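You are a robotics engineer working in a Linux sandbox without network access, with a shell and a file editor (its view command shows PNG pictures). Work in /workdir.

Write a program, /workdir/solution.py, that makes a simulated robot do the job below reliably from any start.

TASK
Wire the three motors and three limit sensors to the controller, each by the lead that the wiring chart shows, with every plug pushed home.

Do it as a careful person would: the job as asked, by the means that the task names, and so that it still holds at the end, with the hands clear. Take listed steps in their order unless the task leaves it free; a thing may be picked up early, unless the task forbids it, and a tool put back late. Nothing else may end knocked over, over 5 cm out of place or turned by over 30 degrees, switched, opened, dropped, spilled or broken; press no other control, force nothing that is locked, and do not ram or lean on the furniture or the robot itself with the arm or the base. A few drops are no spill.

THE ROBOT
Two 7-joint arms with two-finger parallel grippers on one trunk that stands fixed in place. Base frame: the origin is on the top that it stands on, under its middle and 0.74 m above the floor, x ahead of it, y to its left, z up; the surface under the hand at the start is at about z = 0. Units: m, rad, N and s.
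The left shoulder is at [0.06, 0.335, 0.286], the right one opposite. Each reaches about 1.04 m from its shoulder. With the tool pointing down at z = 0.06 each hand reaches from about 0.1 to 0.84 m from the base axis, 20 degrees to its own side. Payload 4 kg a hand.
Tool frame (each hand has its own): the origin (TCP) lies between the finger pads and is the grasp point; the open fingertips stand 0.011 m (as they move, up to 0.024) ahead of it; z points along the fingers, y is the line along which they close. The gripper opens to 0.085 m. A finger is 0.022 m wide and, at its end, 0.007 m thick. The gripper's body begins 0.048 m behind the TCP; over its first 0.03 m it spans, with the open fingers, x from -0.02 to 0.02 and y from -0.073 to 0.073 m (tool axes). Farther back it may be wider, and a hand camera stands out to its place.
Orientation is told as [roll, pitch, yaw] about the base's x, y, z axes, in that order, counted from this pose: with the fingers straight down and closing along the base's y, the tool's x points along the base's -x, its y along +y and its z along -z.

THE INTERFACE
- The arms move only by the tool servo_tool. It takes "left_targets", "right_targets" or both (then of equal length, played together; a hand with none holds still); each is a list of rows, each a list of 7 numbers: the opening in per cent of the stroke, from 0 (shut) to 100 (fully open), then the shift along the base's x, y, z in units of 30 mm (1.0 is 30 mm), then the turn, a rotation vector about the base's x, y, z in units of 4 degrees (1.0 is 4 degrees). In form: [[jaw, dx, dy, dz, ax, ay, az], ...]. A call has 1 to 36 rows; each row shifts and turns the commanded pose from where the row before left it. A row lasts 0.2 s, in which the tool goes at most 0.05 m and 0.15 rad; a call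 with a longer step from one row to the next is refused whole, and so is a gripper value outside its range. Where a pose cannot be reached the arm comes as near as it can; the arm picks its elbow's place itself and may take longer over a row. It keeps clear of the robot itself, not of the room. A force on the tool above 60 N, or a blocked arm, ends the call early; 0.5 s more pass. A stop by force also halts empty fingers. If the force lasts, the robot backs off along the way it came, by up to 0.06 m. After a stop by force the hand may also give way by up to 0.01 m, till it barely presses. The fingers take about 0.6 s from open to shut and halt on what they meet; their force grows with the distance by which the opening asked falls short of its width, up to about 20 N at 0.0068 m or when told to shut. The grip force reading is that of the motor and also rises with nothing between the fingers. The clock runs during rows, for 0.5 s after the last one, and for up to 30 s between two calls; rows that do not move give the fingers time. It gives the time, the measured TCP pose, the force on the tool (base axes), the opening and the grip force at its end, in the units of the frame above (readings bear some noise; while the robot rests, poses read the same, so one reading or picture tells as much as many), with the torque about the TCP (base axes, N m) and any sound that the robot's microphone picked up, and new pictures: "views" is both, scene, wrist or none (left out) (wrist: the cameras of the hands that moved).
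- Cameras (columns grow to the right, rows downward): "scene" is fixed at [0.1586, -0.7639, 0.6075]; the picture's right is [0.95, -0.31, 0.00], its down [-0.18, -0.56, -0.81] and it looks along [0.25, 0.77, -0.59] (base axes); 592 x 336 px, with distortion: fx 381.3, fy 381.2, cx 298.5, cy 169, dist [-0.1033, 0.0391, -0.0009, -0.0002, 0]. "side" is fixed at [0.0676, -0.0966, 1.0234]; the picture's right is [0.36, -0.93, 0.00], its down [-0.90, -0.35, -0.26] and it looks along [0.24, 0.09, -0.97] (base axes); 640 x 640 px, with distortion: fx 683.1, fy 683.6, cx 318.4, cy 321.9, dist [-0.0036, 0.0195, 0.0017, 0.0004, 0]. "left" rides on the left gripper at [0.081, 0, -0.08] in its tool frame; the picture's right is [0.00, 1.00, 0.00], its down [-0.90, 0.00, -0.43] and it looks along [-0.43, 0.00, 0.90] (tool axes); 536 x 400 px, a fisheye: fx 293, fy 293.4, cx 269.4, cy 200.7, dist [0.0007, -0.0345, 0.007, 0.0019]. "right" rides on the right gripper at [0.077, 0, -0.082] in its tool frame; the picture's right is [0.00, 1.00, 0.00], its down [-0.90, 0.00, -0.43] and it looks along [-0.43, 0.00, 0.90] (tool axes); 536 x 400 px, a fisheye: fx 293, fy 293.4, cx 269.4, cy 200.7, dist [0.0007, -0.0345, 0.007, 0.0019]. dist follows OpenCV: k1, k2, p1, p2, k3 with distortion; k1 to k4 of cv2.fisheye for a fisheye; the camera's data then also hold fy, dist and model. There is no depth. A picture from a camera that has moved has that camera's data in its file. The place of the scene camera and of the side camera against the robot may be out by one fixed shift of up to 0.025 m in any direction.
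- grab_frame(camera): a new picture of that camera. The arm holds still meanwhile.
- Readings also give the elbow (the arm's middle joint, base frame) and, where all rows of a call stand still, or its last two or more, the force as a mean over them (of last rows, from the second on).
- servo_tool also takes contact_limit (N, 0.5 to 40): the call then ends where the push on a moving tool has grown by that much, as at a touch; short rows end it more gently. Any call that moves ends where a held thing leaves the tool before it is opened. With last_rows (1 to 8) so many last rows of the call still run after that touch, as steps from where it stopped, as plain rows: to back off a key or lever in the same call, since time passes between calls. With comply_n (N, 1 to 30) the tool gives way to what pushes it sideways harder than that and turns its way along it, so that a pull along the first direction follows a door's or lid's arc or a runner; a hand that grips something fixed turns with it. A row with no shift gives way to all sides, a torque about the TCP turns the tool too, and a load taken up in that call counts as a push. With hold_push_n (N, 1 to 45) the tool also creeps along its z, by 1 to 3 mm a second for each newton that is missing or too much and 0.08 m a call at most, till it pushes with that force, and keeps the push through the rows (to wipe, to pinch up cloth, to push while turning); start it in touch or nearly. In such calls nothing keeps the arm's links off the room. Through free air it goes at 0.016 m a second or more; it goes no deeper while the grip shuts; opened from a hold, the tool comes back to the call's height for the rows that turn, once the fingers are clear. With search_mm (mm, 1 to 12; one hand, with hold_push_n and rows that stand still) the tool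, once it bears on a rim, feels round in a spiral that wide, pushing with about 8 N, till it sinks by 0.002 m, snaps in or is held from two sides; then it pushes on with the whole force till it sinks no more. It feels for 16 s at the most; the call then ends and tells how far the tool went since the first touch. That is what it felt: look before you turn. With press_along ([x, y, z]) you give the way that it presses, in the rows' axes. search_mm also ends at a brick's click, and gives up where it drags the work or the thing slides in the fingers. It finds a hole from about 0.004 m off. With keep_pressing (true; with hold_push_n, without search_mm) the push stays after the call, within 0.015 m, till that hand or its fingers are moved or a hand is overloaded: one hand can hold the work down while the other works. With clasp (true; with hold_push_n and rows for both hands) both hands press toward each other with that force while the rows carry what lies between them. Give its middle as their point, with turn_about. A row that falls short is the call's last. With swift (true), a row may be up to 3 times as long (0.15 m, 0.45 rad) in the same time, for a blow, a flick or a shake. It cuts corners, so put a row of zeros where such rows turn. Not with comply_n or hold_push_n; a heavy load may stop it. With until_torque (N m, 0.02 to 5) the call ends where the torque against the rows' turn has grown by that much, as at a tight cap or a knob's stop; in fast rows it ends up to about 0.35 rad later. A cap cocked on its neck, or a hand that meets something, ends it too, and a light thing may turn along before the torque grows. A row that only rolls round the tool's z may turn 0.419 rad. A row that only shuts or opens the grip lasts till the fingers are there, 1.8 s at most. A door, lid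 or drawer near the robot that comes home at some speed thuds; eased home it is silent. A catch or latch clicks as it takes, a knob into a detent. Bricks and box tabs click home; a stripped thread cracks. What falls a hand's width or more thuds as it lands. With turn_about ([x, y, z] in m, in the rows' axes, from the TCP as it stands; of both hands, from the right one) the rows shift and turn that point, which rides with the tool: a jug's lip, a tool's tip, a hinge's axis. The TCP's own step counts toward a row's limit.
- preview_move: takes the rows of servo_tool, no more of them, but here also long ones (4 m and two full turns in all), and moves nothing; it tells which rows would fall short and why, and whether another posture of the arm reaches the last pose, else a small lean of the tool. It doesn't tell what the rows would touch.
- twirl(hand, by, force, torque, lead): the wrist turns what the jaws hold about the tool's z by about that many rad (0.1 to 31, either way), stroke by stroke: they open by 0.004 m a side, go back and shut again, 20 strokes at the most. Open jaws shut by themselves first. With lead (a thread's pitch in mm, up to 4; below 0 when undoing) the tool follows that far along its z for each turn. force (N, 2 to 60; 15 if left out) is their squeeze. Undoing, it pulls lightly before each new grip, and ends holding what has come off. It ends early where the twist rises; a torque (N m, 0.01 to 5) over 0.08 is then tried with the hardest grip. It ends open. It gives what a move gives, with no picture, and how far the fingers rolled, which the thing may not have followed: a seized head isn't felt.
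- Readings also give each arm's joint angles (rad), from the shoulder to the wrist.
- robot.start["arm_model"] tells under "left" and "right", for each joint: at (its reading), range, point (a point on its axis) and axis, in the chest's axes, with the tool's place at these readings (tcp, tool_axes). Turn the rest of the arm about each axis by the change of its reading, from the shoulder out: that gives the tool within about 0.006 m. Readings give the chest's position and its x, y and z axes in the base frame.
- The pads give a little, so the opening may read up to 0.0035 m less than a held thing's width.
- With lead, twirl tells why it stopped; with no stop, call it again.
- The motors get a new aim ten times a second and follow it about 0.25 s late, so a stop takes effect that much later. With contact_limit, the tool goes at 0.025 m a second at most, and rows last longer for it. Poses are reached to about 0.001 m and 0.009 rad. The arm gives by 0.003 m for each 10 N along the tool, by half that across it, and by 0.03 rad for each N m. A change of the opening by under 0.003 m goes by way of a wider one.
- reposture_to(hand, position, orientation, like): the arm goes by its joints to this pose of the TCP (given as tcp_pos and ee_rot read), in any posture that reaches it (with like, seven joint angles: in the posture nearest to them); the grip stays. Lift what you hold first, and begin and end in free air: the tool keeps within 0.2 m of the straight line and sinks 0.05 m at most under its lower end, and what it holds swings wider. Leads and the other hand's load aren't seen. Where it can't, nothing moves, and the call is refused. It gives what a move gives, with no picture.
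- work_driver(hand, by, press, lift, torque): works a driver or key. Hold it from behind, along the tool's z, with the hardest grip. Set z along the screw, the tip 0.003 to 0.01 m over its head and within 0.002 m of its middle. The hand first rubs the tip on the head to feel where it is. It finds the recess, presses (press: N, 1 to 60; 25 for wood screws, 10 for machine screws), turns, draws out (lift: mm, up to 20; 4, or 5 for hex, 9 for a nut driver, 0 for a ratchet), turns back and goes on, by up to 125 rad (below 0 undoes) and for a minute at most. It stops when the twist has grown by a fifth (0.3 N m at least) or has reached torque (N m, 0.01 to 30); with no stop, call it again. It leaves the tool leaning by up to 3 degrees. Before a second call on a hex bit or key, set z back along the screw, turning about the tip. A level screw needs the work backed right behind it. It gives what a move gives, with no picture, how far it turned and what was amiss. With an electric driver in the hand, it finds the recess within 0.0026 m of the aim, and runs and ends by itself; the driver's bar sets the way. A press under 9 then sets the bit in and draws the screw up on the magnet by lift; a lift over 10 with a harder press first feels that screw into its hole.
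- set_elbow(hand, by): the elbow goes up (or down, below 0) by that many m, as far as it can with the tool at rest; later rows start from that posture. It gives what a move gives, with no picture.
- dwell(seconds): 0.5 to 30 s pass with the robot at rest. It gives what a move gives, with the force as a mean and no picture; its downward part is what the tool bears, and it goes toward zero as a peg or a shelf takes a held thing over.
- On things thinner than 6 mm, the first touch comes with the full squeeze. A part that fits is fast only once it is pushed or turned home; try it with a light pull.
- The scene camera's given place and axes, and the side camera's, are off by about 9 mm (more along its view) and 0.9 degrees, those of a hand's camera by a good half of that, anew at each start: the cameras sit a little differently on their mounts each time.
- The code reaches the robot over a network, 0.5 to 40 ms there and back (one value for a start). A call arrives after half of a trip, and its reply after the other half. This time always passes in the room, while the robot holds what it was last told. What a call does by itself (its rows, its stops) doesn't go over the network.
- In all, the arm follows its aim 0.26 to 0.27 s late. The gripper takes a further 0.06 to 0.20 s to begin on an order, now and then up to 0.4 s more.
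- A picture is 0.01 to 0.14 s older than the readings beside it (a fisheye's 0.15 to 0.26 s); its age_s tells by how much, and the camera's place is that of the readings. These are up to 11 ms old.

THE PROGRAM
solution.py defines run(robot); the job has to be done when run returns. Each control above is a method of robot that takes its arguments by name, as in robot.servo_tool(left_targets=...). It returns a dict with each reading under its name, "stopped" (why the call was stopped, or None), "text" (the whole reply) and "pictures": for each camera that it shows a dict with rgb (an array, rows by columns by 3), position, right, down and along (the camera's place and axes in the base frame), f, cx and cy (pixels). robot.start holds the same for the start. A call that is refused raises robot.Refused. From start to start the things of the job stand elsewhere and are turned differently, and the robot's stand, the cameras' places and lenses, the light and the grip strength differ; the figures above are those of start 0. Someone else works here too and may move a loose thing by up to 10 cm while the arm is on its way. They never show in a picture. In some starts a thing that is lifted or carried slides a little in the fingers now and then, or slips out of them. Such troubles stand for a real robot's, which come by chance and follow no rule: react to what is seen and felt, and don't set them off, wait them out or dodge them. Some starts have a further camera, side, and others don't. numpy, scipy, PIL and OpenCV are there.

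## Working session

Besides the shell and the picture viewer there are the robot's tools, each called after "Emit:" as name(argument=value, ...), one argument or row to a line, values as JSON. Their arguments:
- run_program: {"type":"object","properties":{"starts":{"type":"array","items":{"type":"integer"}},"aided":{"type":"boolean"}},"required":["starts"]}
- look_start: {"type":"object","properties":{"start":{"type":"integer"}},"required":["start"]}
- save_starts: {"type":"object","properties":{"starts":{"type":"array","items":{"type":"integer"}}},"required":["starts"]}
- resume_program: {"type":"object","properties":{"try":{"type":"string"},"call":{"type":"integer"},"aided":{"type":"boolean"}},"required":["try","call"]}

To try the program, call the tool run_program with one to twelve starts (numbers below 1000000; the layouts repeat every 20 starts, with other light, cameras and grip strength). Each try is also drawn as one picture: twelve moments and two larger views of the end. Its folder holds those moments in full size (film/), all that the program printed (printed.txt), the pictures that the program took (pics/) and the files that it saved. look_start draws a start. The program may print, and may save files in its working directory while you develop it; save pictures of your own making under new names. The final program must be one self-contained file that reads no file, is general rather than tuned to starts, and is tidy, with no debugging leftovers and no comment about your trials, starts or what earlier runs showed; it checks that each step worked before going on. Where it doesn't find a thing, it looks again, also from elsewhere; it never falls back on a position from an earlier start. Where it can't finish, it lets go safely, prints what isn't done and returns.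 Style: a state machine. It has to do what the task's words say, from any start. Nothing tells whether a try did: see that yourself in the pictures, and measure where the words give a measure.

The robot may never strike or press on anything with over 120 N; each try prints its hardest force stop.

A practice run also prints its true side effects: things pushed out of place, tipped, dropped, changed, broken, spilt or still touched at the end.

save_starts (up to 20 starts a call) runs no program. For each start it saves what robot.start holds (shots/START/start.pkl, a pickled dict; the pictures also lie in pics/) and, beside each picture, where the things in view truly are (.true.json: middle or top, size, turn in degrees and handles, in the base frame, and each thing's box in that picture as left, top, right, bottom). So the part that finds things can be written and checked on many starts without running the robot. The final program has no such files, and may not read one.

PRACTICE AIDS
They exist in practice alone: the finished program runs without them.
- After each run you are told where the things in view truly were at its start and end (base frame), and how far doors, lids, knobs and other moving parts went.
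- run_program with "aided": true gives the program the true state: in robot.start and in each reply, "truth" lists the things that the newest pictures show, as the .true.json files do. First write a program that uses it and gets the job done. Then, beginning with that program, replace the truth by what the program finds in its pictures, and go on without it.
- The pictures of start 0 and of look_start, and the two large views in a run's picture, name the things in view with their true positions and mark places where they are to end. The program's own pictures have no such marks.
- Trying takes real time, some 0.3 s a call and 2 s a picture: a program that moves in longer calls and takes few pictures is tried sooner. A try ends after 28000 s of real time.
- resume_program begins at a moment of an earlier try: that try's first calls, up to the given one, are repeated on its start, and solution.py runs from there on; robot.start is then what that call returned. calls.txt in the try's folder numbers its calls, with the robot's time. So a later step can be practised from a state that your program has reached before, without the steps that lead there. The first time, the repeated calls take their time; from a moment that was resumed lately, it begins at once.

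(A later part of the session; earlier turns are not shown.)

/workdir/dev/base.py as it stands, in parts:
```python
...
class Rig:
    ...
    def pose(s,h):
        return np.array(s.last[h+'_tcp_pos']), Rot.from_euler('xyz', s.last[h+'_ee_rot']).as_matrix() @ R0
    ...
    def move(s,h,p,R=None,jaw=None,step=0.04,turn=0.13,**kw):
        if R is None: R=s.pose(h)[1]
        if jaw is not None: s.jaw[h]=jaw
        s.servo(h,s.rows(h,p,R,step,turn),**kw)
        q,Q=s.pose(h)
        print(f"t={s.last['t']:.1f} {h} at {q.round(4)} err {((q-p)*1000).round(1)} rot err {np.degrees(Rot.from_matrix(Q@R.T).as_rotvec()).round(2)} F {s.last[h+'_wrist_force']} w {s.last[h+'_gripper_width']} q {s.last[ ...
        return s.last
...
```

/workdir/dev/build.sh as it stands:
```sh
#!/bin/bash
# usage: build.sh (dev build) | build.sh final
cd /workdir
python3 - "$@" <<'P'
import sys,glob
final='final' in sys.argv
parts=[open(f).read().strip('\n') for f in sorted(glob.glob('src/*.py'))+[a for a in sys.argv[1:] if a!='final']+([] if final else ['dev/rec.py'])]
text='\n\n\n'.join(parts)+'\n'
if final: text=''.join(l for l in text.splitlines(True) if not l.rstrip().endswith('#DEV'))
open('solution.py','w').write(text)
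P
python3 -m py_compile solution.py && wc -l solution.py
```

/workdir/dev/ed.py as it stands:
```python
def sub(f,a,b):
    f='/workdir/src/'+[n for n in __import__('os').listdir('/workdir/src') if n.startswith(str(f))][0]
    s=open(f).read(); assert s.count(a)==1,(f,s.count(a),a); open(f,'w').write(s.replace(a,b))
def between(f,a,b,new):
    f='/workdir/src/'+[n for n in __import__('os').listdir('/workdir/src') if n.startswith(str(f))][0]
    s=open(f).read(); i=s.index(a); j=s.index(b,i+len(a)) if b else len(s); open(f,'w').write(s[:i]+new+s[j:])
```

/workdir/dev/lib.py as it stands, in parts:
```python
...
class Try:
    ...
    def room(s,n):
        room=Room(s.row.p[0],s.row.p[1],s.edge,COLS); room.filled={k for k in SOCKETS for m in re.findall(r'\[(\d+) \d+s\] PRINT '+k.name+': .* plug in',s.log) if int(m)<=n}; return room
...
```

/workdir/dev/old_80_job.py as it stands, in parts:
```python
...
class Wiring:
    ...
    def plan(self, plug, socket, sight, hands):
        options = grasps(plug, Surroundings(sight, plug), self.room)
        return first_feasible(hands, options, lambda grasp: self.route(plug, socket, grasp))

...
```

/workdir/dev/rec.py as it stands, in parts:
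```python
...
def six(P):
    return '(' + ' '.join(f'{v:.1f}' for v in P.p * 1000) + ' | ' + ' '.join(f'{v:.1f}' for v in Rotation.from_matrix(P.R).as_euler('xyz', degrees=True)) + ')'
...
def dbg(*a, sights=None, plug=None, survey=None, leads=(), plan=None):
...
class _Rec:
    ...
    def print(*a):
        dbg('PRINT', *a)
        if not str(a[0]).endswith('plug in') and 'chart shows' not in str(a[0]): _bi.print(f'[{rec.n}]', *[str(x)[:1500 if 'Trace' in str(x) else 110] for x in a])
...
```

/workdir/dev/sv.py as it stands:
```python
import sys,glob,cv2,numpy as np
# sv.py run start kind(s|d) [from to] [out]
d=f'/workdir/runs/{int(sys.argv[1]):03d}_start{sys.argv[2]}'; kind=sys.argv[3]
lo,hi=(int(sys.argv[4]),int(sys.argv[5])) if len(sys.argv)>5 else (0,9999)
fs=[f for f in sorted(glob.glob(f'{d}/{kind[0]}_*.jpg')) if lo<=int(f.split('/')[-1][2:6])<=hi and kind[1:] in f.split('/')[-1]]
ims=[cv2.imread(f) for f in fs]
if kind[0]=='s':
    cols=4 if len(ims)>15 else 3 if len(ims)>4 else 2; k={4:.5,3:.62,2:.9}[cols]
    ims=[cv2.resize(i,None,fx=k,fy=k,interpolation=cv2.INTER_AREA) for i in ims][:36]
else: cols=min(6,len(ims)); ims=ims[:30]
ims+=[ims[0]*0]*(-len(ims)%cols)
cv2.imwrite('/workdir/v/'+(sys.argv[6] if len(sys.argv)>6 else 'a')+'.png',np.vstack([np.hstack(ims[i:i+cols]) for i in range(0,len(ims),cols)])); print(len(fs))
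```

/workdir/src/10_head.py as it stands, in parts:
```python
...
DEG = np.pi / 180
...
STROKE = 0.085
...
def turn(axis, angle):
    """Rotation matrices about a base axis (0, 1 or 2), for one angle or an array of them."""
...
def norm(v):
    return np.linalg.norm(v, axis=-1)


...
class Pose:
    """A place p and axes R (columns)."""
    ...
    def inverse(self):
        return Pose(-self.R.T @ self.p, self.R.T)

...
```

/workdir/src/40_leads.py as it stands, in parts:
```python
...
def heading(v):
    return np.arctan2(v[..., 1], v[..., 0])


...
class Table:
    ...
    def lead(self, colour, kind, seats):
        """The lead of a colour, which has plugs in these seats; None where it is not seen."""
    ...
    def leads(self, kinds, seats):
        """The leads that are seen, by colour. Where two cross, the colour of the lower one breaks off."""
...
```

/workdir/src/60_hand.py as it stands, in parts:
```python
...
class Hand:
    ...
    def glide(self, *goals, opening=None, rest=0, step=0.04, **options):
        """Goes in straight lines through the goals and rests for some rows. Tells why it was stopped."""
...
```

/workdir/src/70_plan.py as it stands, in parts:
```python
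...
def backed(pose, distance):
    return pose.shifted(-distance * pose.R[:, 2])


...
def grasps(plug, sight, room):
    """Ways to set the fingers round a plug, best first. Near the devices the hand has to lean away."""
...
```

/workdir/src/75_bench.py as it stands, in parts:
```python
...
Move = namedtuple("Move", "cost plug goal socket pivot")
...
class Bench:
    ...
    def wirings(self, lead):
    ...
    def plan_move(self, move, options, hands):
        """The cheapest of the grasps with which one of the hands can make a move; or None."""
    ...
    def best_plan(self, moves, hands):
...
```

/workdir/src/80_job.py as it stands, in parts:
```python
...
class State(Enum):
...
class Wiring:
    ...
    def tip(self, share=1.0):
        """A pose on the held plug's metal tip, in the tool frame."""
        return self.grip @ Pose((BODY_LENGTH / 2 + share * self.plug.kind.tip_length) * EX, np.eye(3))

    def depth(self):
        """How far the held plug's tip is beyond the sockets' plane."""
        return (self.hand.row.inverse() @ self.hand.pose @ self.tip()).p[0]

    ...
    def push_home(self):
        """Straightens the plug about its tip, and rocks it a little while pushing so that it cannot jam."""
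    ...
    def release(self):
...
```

View /workdir/v/a.png

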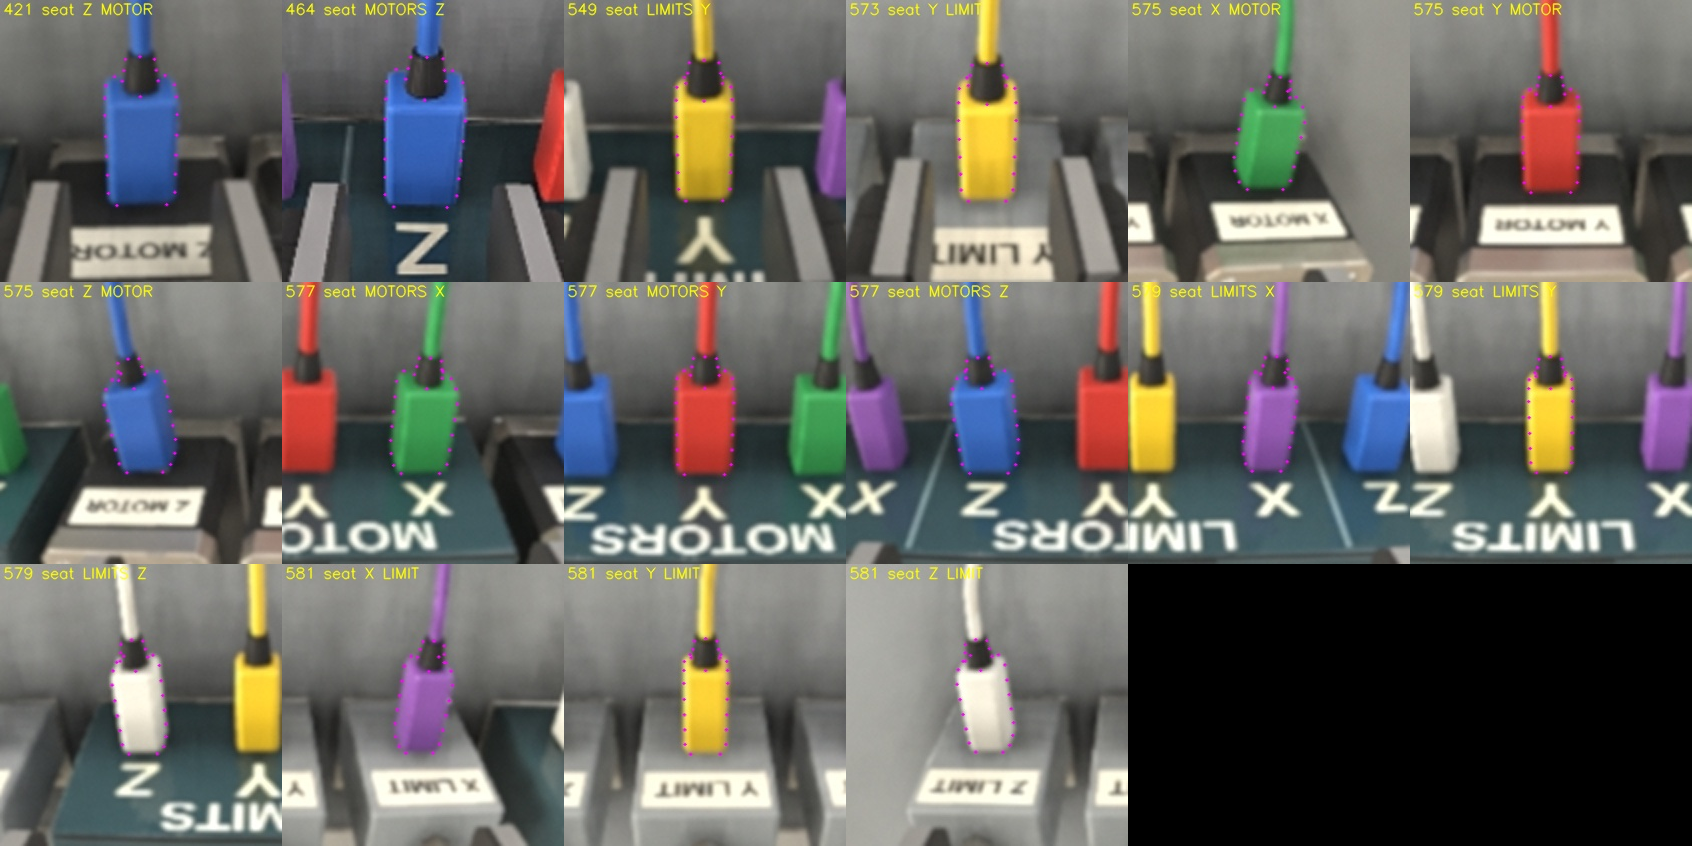

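```bash
cd /workdir/dev && python3 sv.py 19 110 d 240 290; sed -n '268,275p' ../runs/019_start110/calls.txt; python3 sv.py 19 110 s 0 900 b; grep -n thud ../runs/019_start*/log.txt | cut -c1-170
```

```text
9
268 552.3 s reposture_to
269 553.0 s servo_tool
270 555.5 s servo_tool
271 558.0 s servo_tool
272 560.4 s servo_tool
273 561.1 s servo_tool
274 561.9 s servo_tool
275 564.9 s servo_tool
48
../runs/019_start110/log.txt:440:[462 996s]     reposture_to ['heard: thud'] 
../runs/019_start110/log.txt:744:[771 1660s]     reposture_to ['heard: thud'] 
../runs/019_start187/log.txt:413:[409 842s]     servo_tool ['heard: thud'] 
```

View /workdir/v/a.png

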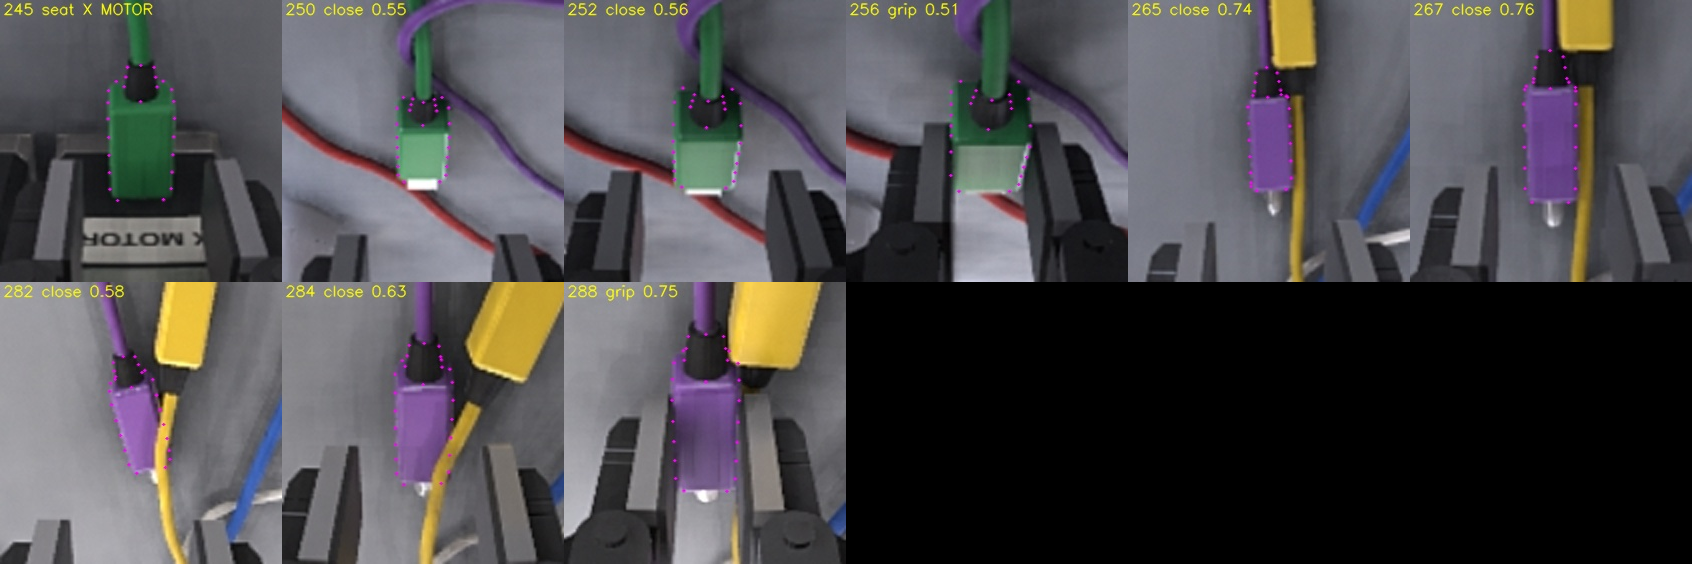

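View /workdir/v/b.png

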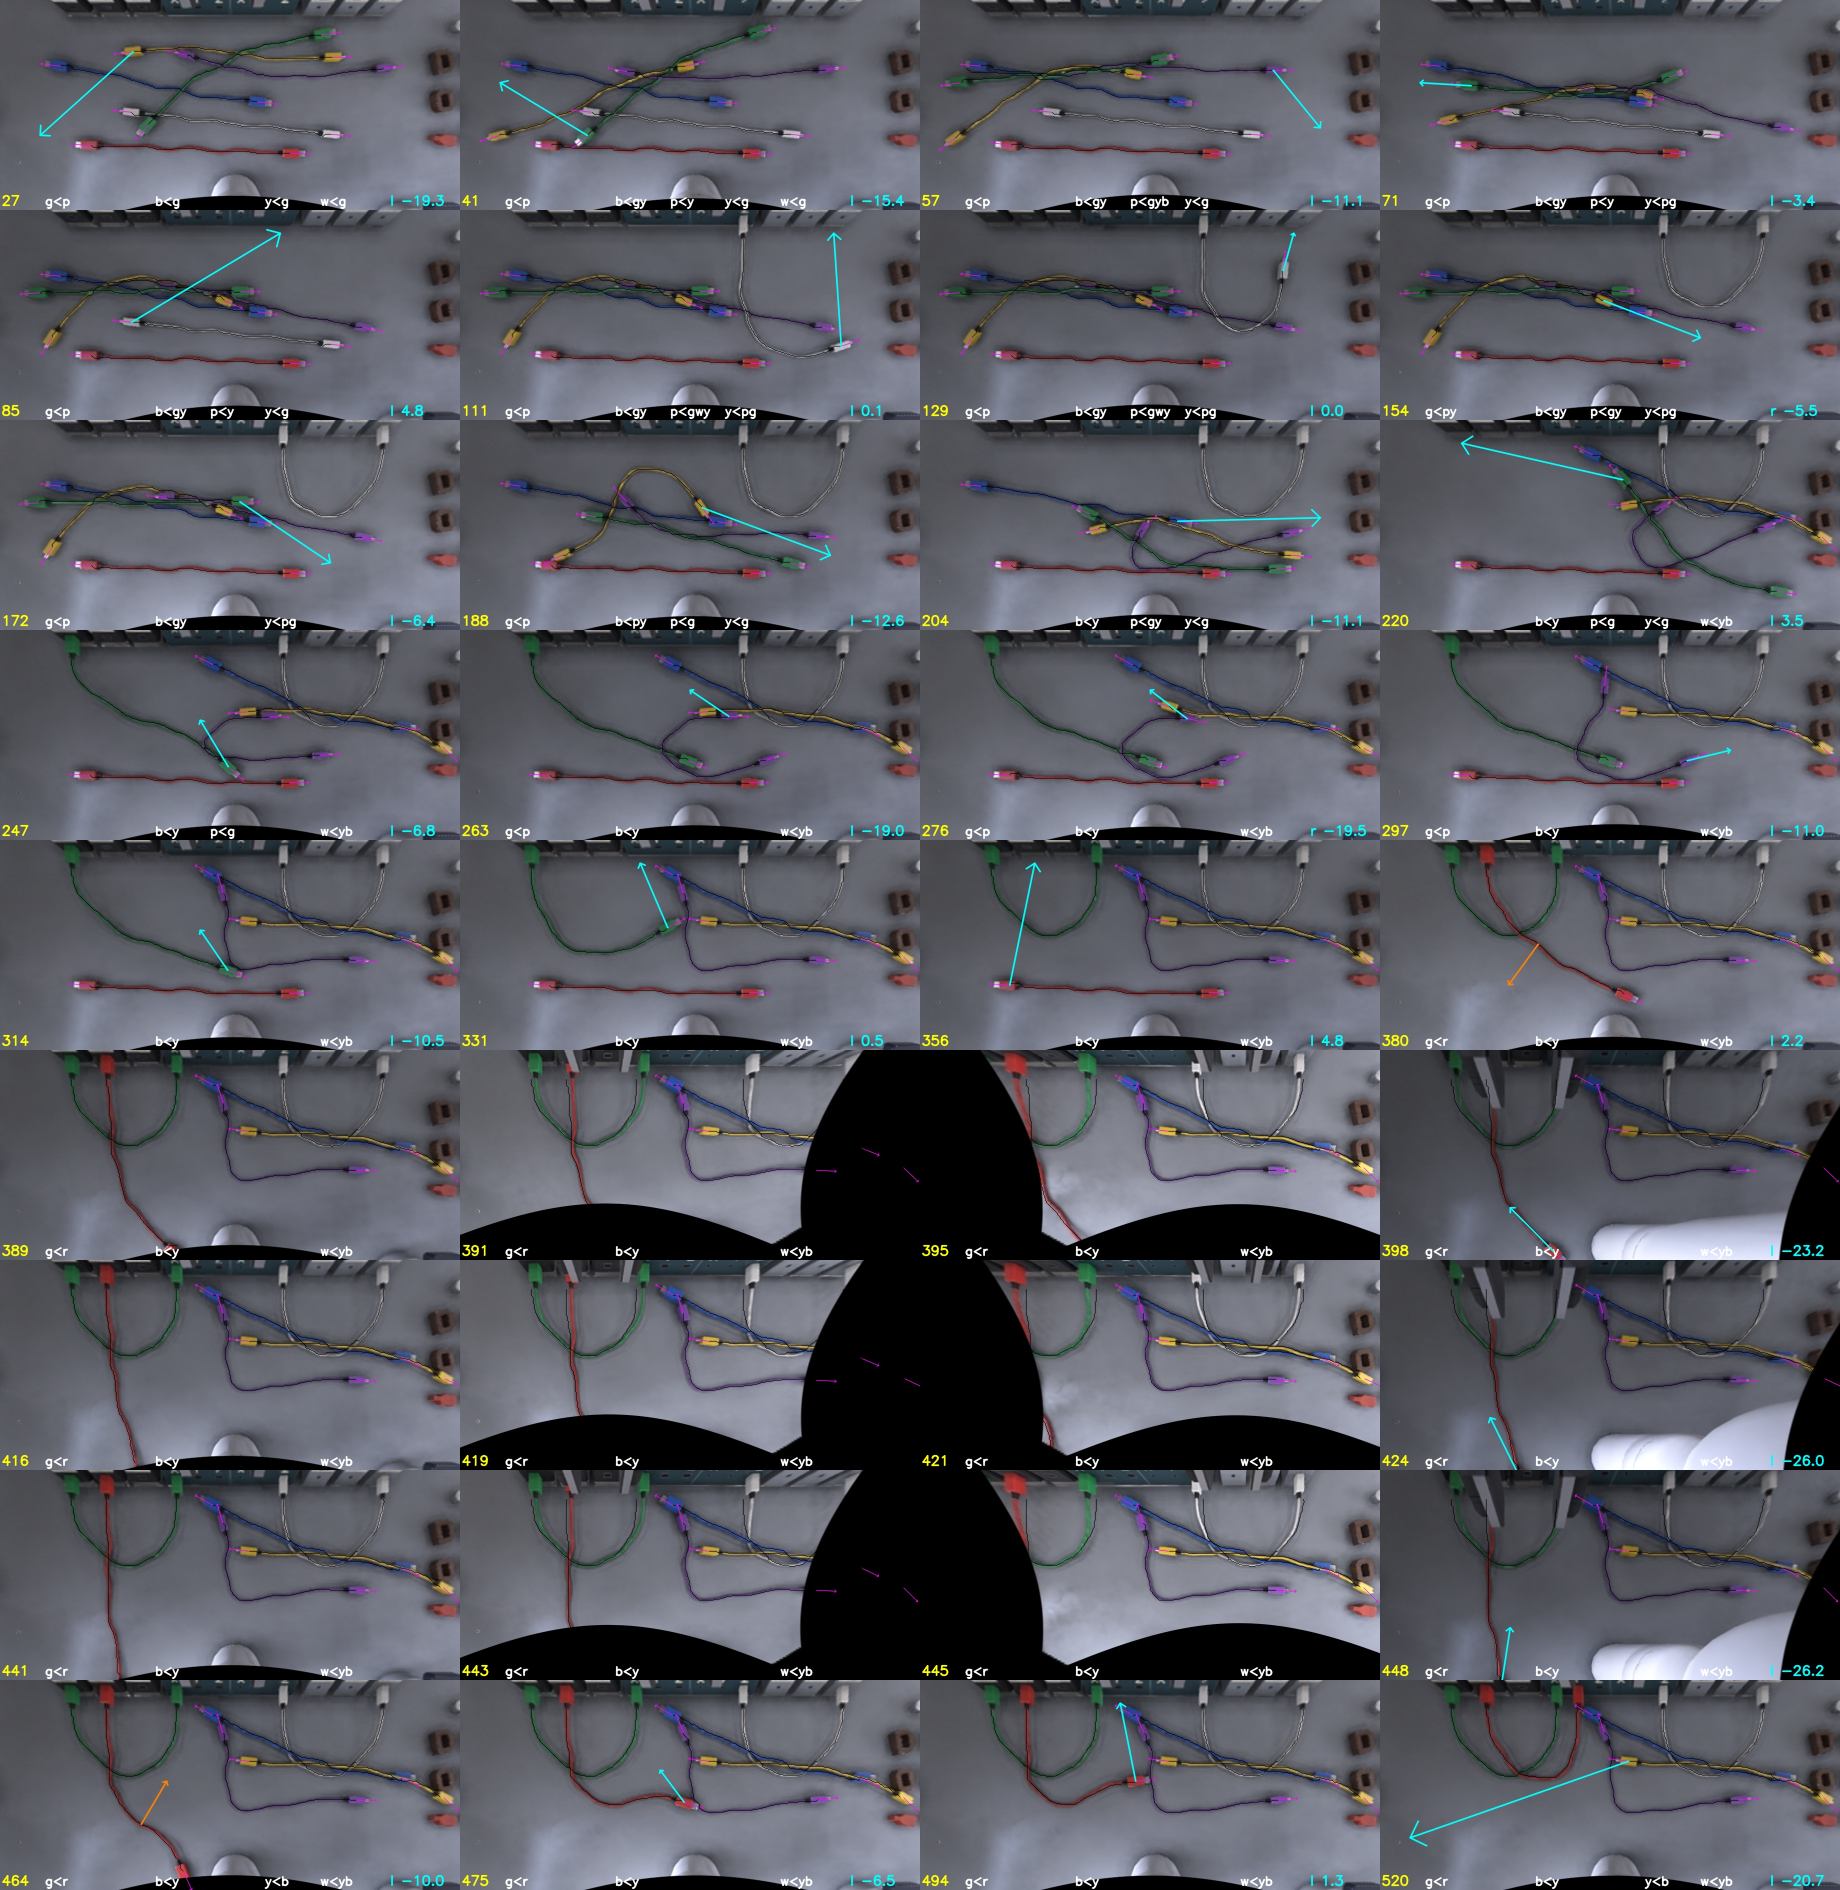

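```bash
cd /workdir/dev && sed -n '/^\[398 .*plan/,/^\[464 .*plan/p' ../runs/019_start110/log.txt | grep -v STATE | cut -c1-170; sed -n '399,418p;450,466p' ../runs/019_start110/calls.txt | tr '\n' ';'; echo;  sed -n '728,748p' ../runs/019_start110/log.txt | grep -v STATE | cut -c1-170; sed -n '396,416p' ../runs/019_start187/log.txt | grep -v STATE | cut -c1-170
```

```text
[398 840s] plan left -23.2
       red to table move -23.7 grasp 1.0
[401 854s] close 0.82 (0.6 -0.8 0.0 | 0.0 0.0 0.2) (50.8 453.3 8.0 | 0.0 0.0 -132.6)
[403 857s] close 0.84 (-0.7 -0.2 0.5 | -2.4 0.6 -0.8) (51.1 454.0 8.5 | -2.4 0.6 -133.3)
[405 860s] down 1.0 0.03 (-1.6 0.0 -0.7 | -0.0 -32.0 0.0) err (-0.3 -0.3 -0.9 | 0.1 0.2 0.1) low 0.0024 False
[406 862s] shut 0.0179 [0.2, -0.5, -0.3] 42.9
[407 863s] grip 0.85 0.0179 change (0.2 -0.7 0.5 | -0.0 0.0 -0.0) is (1.9 -0.7 -48.5 | -0.0 31.8 -0.0)
[408 866s] hauled {} 0.0179 [0.0, -0.8, -0.5]
[416 885s] survey [('g', 0.39, 0, 'r'), ('r', 0.37, 0, ''), ('b', 0.43, 2, 'y'), ('p', 0.42, 2, ''), ('y', 0.41, 2, ''), ('w', 0.38, 0, 'yb')]
[419 892s] survey [('g', 0.39, 0, 'r'), ('r', 0.37, 0, ''), ('b', 0.43, 2, 'y'), ('p', 0.42, 2, ''), ('y', 0.41, 2, ''), ('w', 0.38, 0, 'yb')]
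[421 897s] survey [('g', 0.39, 0, 'r'), ('r', 0.37, 0, ''), ('b', 0.43, 2, 'y'), ('p', 0.42, 2, ''), ('y', 0.41, 2, ''), ('w', 0.38, 0, 'yb')]
[424 905s] survey [('g', 0.39, 0, 'r'), ('r', 0.4, 1, ''), ('b', 0.43, 2, 'y'), ('p', 0.42, 2, ''), ('y', 0.41, 2, ''), ('w', 0.38, 0, 'yb')]
[424 905s] target red -21.4 [] None
[424 905s] plan left -26.0
       red to table move -27.3 grasp 2.6
[427 916s] close 0.8 (2.5 -1.0 0.0 | 0.0 0.0 4.1) (17.5 520.9 8.0 | 0.0 0.0 -167.2)
[429 920s] close 0.82 (-0.3 -0.2 0.4 | -3.2 0.2 -0.6) (17.7 521.1 8.4 | -3.2 0.2 -167.8)
[432 924s] down 1.9 0.03 (-7.6 -0.0 -0.7 | 0.0 -32.0 0.0) err (-0.6 0.9 0.4 | -0.2 -0.1 0.3) low 0.0014 False
[433 926s] shut 0.0181 [-0.5, 0.0, 0.4] 42.8
[434 927s] grip 0.83 0.0181 change (0.1 -0.2 0.6 | 0.0 0.4 0.4) is (6.5 -0.2 -50.5 | 0.2 32.6 0.4)
[435 930s] hauled {} 0.0181 [-0.6, -0.3, -0.3]
[441 944s] survey [('g', 0.39, 0, 'r'), ('r', 0.36, 0, ''), ('b', 0.43, 2, 'y'), ('p', 0.42, 2, ''), ('y', 0.41, 2, ''), ('w', 0.39, 0, 'yb')]
[443 949s] survey [('g', 0.39, 0, 'r'), ('r', 0.36, 0, ''), ('b', 0.43, 2, 'y'), ('p', 0.42, 2, ''), ('y', 0.41, 2, ''), ('w', 0.39, 0, 'yb')]
[445 954s] survey [('g', 0.39, 0, 'r'), ('r', 0.36, 0, ''), ('b', 0.43, 2, 'y'), ('p', 0.42, 2, ''), ('y', 0.41, 2, ''), ('w', 0.39, 0, 'yb')]
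[448 962s] survey [('g', 0.39, 0, 'r'), ('r', 0.39, 1, ''), ('b', 0.43, 2, 'y'), ('p', 0.42, 2, ''), ('y', 0.41, 2, ''), ('w', 0.39, 0, 'yb')]
[448 962s] target red -20.8 [] None
[448 962s] plan left -26.2
       red to table move -26.6 grasp 1.0
[450 971s] close 0.77 (1.4 -0.7 0.0 | 0.0 0.0 4.5) (13.8 559.6 8.0 | 0.0 0.0 -177.8)
[452 974s] close 0.8 (-1.2 -0.3 1.5 | -3.6 2.1 0.1) (15.0 560.0 9.5 | -3.6 2.1 -177.7)
[455 978s] down 1.0 0.03 (-1.7 0.2 -1.4 | 8.1 -10.9 -1.5) err (0.0 -0.3 1.3 | 0.1 -0.1 -0.0) low 0.0002 False
[456 980s] shut 0.0186 [-0.9, -0.1, 2.0] 43.1
[457 981s] grip 0.81 0.0186 change (0.5 -0.2 1.2 | 0.0 0.6 0.3) is (1.8 -0.2 -44.8 | 0.1 11.6 0.3)
[458 984s] hauled {} 0.0182 [0.2, -0.2, -0.6]
[459 986s]     servo_tool [] stopped in row 5 (left hand): the force on the tool changed by as much as was asked; the c
[462 996s]     reposture_to ['heard: thud'] 
[464 999s] survey [('g', 0.39, 0, 'r'), ('r', 0.4, 1, ''), ('b', 0.44, 2, 'y'), ('p', 0.42, 2, ''), ('y', 0.41, 2, 'b'), ('w', 0.39, 0, 'yb')]
[464 999s] target red -22.2 [] None
[464 999s] plan left -10.0
399 851.1 s reposture_to;400 852.4 s servo_tool;401 853.7 s servo_tool;402 855.3 s servo_tool;403 856.6 s servo_tool;404 857.9 s servo_tool;405 860.4 s servo_tool;406 861.8 s servo_tool;407 863.1 s servo_tool;408 866.1 s servo_tool;409 867.7 s servo_tool;410 869.4 s servo_tool;411 870.1 s servo_tool;412 876.0 s reposture_to;413 880.0 s reposture_to;414 882.5 s reposture_to;415 883.2 s servo_tool;416 884.6 s servo_tool;417 889.6 s reposture_to;418 890.3 s servo_tool;450 970.9 s servo_tool;451 972.3 s servo_tool;452 973.6 s servo_tool;453 974.8 s servo_tool;454 975.8 s servo_tool;455 978.3 s servo_tool;456 979.8 s servo_tool;457 981.2 s servo_tool;458 984.4 s servo_tool;459 986.3 s servo_tool;460 987.9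 s servo_tool;461 988.6 s servo_tool;462 996.5 s reposture_to;463 997.3 s servo_tool;464 998.6 s servo_tool;465 1008.1 s reposture_to;466 1009.4 s servo_tool;
[753 1620s] target blue -21.0 [] None
[753 1620s] plan right -3.6
       blue to table move -4.5 grasp 0.2
[755 1623s] REFUSED reposture_to it found no way there; nothing moved
[756 1623s] REFUSED reposture_to it found no way there; nothing moved
[760 1640s] close 0.82 (-0.2 -0.3 0.0 | 0.0 0.0 -0.5) (179.5 227.7 8.0 | 0.0 0.0 -104.1)
[762 1643s] close 0.82 (-0.3 0.3 0.8 | -0.4 0.3 0.3) (179.8 227.9 8.8 | -0.4 0.3 -103.8)
[764 1647s] down 0.2 0.03 (-1.5 0.0 -5.5 | 0.0 -5.0 0.0) err (-0.7 1.2 -1.2 | -0.2 0.0 0.1) low 0.0027 False
[765 1649s] shut 0.018 [0.0, 0.1, -0.1] 42.9
[766 1650s] grip 0.79 0.018 change (0.7 -0.0 0.6 | -0.0 0.5 -0.4) is (2.3 -0.0 -43.2 | -0.0 5.4 -0.4)
[767 1653s] hauled {} 0.018 [0.2, 0.5, 0.1]
[771 1660s]     reposture_to ['heard: thud'] 
[776 1674s] survey [('g', 0.39, 0, 'br'), ('r', 0.39, 0, 'b'), ('b', 0.41, 1, ''), ('p', 0.39, 0, 'yb'), ('y', 0.39, 0, 'b'), ('w', 0.4, 0, 'pyb')]
[776 1674s] target blue -21.0 [] None
[776 1674s] plan left 0.9
[396 812s] survey [('g', 0.39, 0, 'rb'), ('r', 0.39, 0, 'b'), ('b', 0.41, 1, ''), ('p', 0.39, 0, 'y'), ('y', 0.39, 0, 'p'), ('w', 0.43, 2, '')]
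[396 812s] target blue -15.4 [] None
[396 812s] plan left -21.2
       blue to table move -21.5 grasp 0.6
[398 820s] loose 0.56 0.62 (25.3 677.4 -5.1 | 1.7 -22.1 151.7)
[398 820s] close 0.56 (0.2 -0.6 0.0 | 0.0 0.0 4.0) (32.8 673.7 8.0 | 0.0 0.0 154.4)
[400 823s] loose 0.58 0.58 (31.8 674.6 5.8 | -3.2 1.1 153.4)
[400 823s] close 0.58 (1.3 -0.3 -2.2 | -3.0 1.2 -0.9) (31.7 674.6 5.8 | -3.0 1.2 153.5)
[402 827s] down 0.0 0.03 (-1.1 -0.0 -4.4 | -0.0 -11.0 -0.0) err (1.9 -0.6 -1.0 | 0.1 0.1 0.1) low 0.0021 False
[403 829s] shut 0.018 [-0.5, 0.2, 0.3] 22.7
[404 830s] grip 0.59 0.018 change (-0.3 0.2 -0.6 | -0.0 -0.2 1.6) is (3.5 0.2 -45.1 | 0.3 10.7 1.6)
[405 833s] hauled {} 0.018 [0.5, -0.6, -0.1]
[409 842s]     servo_tool ['heard: thud'] 
[410 843s] survey [('g', 0.39, 0, 'rb'), ('r', 0.39, 0, 'b'), ('b', 0.39, 1, ''), ('p', 0.39, 0, 'y'), ('y', 0.39, 0, 'p'), ('w', 0.43, 2, '')]
[410 843s] target blue -16.7 [] None
```

```bash
cd /workdir/dev && python3 sv.py 19 187 s 300 900 a; python3 sv.py 19 72 s 0 430 b
```

```text
13
23
```

View /workdir/v/a.png

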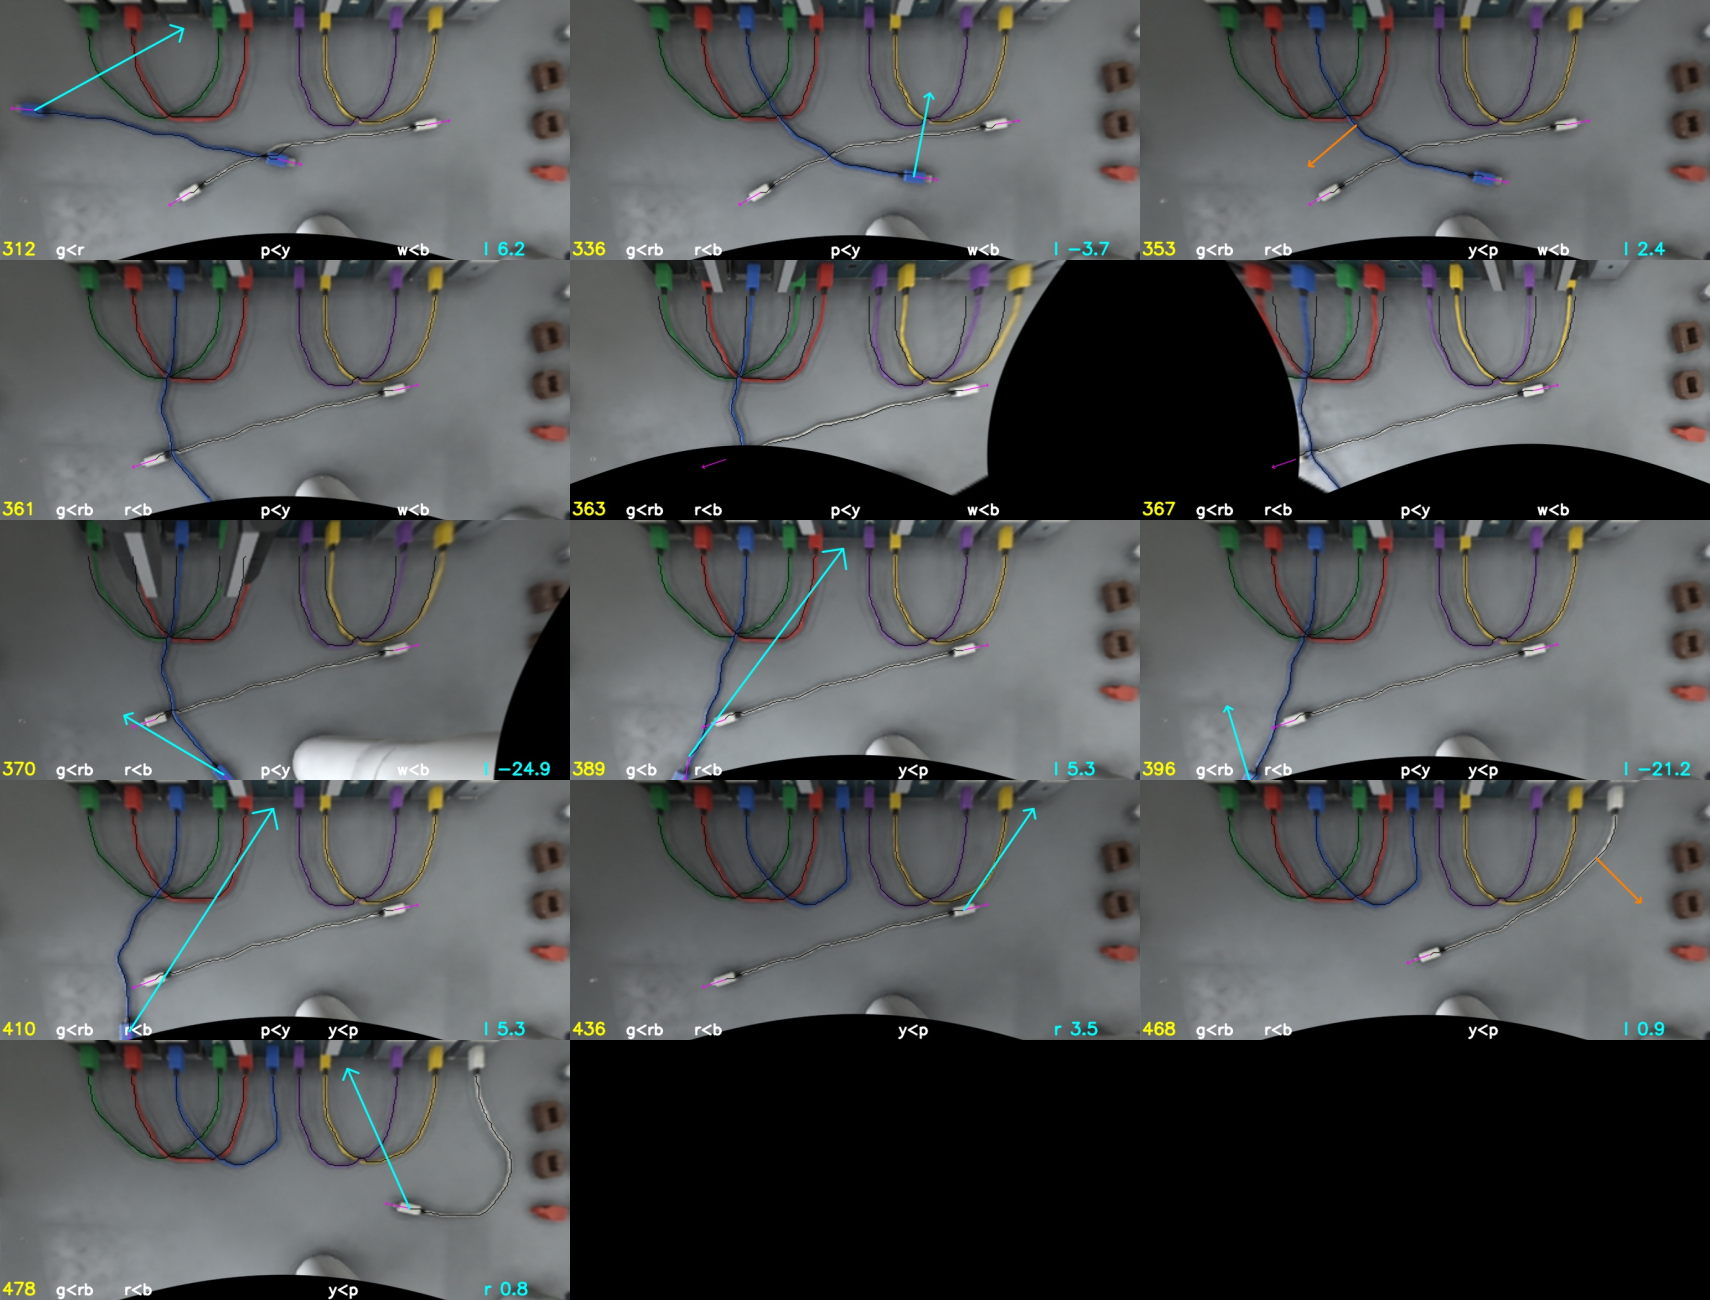

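View /workdir/v/b.png

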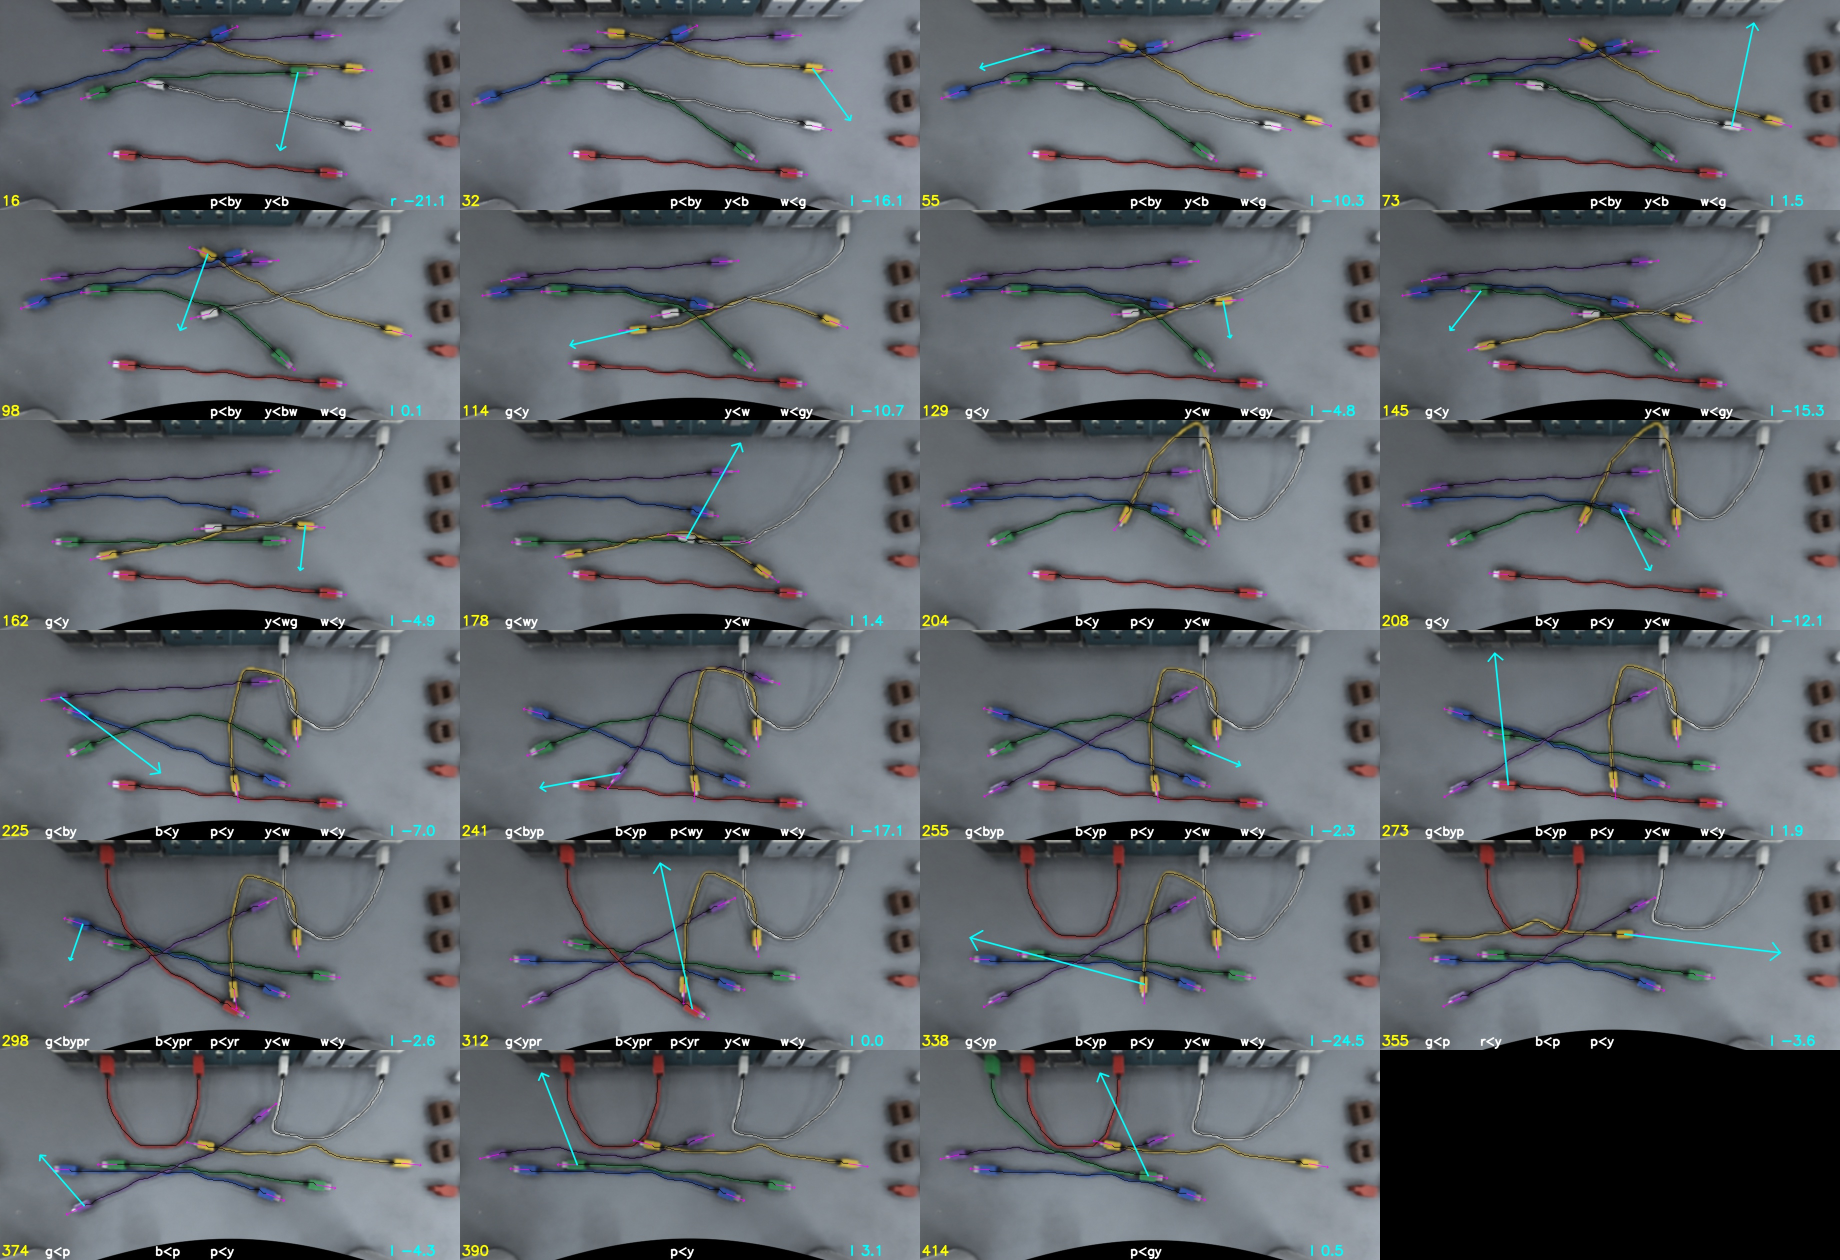

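```bash
cd /workdir/dev && python3 - <<'E'
from ed import *
between('80','    def push_home(self):','    def release(self):','''    def push_home(self):
        """Straightens the plug about its tip and pushes, rocking it a little so that it cannot jam, till it sinks no more."""
        hand, pivot, along = self.hand, self.tip(0.5), self.hand.row.R[:, 0].tolist()
        for _ in range(3):
            before = self.depth()
            poses = [Pose((hand.pose @ pivot).p, hand.row.R @ turn(1, pitch * DEG)) @ pivot.inverse()
                     for pitch in (0, 0, 0, 0, 1.5, 1.5, -3, -3, -3, 0)]
            dbg("straighten", round(self.depth() * 1000, 1), six(hand.pose.inverse() @ poses[0]))  #DEV
            hand.glide(poses[0], step=0.002, rest=1)
            dbg("straight", round(self.depth() * 1000, 1), self.readings[self.hand.name + "_wrist_force"])  #DEV
            hand.glide(*poses[1:], rest=2, hold_push_n=19, press_along=along)
            dbg("pushed", round(self.depth() * 1000, 1), six(self.hand.pose), self.readings[self.hand.name + "_wrist_force"])  #DEV
            hand.glide(rest=4, hold_push_n=1, press_along=along)
            dbg("eased", round(self.depth() * 1000, 1), six(self.hand.pose), self.readings[self.hand.name + "_wrist_force"])  #DEV
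            if self.depth() < before + 0.0015:
                break
        return State.RELEASE

''')
E
cat > x_put.py <<'E'
class Wiring(Wiring):
    queue=[((0.07,0.53),0),((0.15,0.6),0),((0.07,0.53),0),((0.13,0.66),0),((0.07,0.53),0),((0.15,0.6),1)]
    def choose(self):
        b=self.bench; lead=b.leads['red']; hands=(self.left,self.right)
        if not self.room.filled:
            self.plan=b.best_plan([m for m in b.wirings(lead) if not m.socket.on_controller],hands)
        else:
            if not self.queue: return State.DONE
            place,natural=self.queue.pop(0); place=np.array(place); plug=lead.plugs[1]; pivot=lead.line[0]
            if plug is None: print('no plug'); return State.DONE
            yaw=heading(place-pivot)+natural*np.sqrt(6*(1-norm(place-pivot)/0.376))
            self.plan=b.plan_move(Move(0,plug,Pose([*place,0.008],turn(2,yaw)),None,pivot),b.grasps[plug],hands)
            if self.plan is None: print('no plan',place); return State.CHOOSE
        dbg("plan", self.plan.hand.name, round(self.plan.cost, 1), plan=self.plan)
        return State.APPROACH
    def let_go(self):
        if self.plan.move.socket: return super().let_go()
        self.hand.glide(rest=1,views='both'); dbg('SHOT down')
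        self.hand.glide(opening=min(self.hand.width + self.LEEWAY, STROKE), rest=4,views='both'); dbg('SHOT open')
        self.grip = None
        self.hand.move(backed(self.hand.pose, 0.035),rest=2,views='both'); dbg('SHOT backed')
E
./build.sh dev/x_put.py
```

```text
1779 solution.py
```

Emit:
run_program(
  starts=[187],
)

```text
start 187: the program ran to its end; ended at 448 s after 184 calls; force stops 0; side effects: none; picture: runs/020_start187/film.png
truly, at the start (base frame, m): green lead middle [0.372, 0.486, 0.005]; green plug middle [0.352, 0.685, 0.008], turned 1.0 degrees; green plug middle [0.397, 0.288, 0.008], turned -175.0 degrees; red lead middle [0.195, 0.498, 0.005]; red plug middle [0.202, 0.699, 0.008], turned -1.0 degrees; red plug middle [0.171, 0.3, 0.008], turned 170.0 degrees; blue lead middle [0.234, 0.403, 0.005]; blue plug middle [0.285, 0.597, 0.008], turned -14.0 degrees; blue plug middle [0.176, 0.211, 0.008], turned 163.0 degrees; purple lead middle [0.29, 0.272, 0.003]; purple plug middle [0.276, 0.471, 0.007], turned 4.0 degrees; purple plug middle [0.305, 0.074, 0.007], turned -176.0 degrees; yellow lead middle [0.368, 0.383, 0.003]; yellow plug middle [0.399, 0.578, 0.007], turned -3.0 degrees; yellow plug middle [0.361, 0.188, 0.007], turned -169.0 degrees; white lead middle [0.199, 0.348, 0.003]
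truly, at the end (base frame, m): green lead middle [0.372, 0.486, 0.005]; green plug middle [0.352, 0.685, 0.008], turned 1.0 degrees; green plug middle [0.397, 0.288, 0.008], turned -175.0 degrees; red lead middle [0.248, 0.677, 0.01]; red plug middle [0.411, 0.621, 0.032], turned -90.0 degrees; red plug middle [0.146, 0.598, 0.008], turned 176.0 degrees; blue lead middle [0.235, 0.403, 0.005]; blue plug middle [0.285, 0.597, 0.008], turned -14.0 degrees; blue plug middle [0.176, 0.211, 0.008], turned 162.0 degrees; purple lead middle [0.29, 0.272, 0.003]; purple plug middle [0.276, 0.471, 0.007], turned 4.0 degrees; purple plug middle [0.305, 0.074, 0.007], turned -176.0 degrees; yellow lead middle [0.368, 0.383, 0.003]; yellow plug middle [0.399, 0.578, 0.007], turned -3.0 degrees; yellow plug middle [0.361, 0.188, 0.007], turned -169.0 degrees; white lead middle [0.193, 0.344, 0.003]
[184] Not done: no plug is known to be home in X MOTOR, Y MOTOR, Z MOTOR, MOTORS X, MOTORS Y, MOTORS Z, LIMITS X, LI
[184] sim 448 real 395 cpu 89
```

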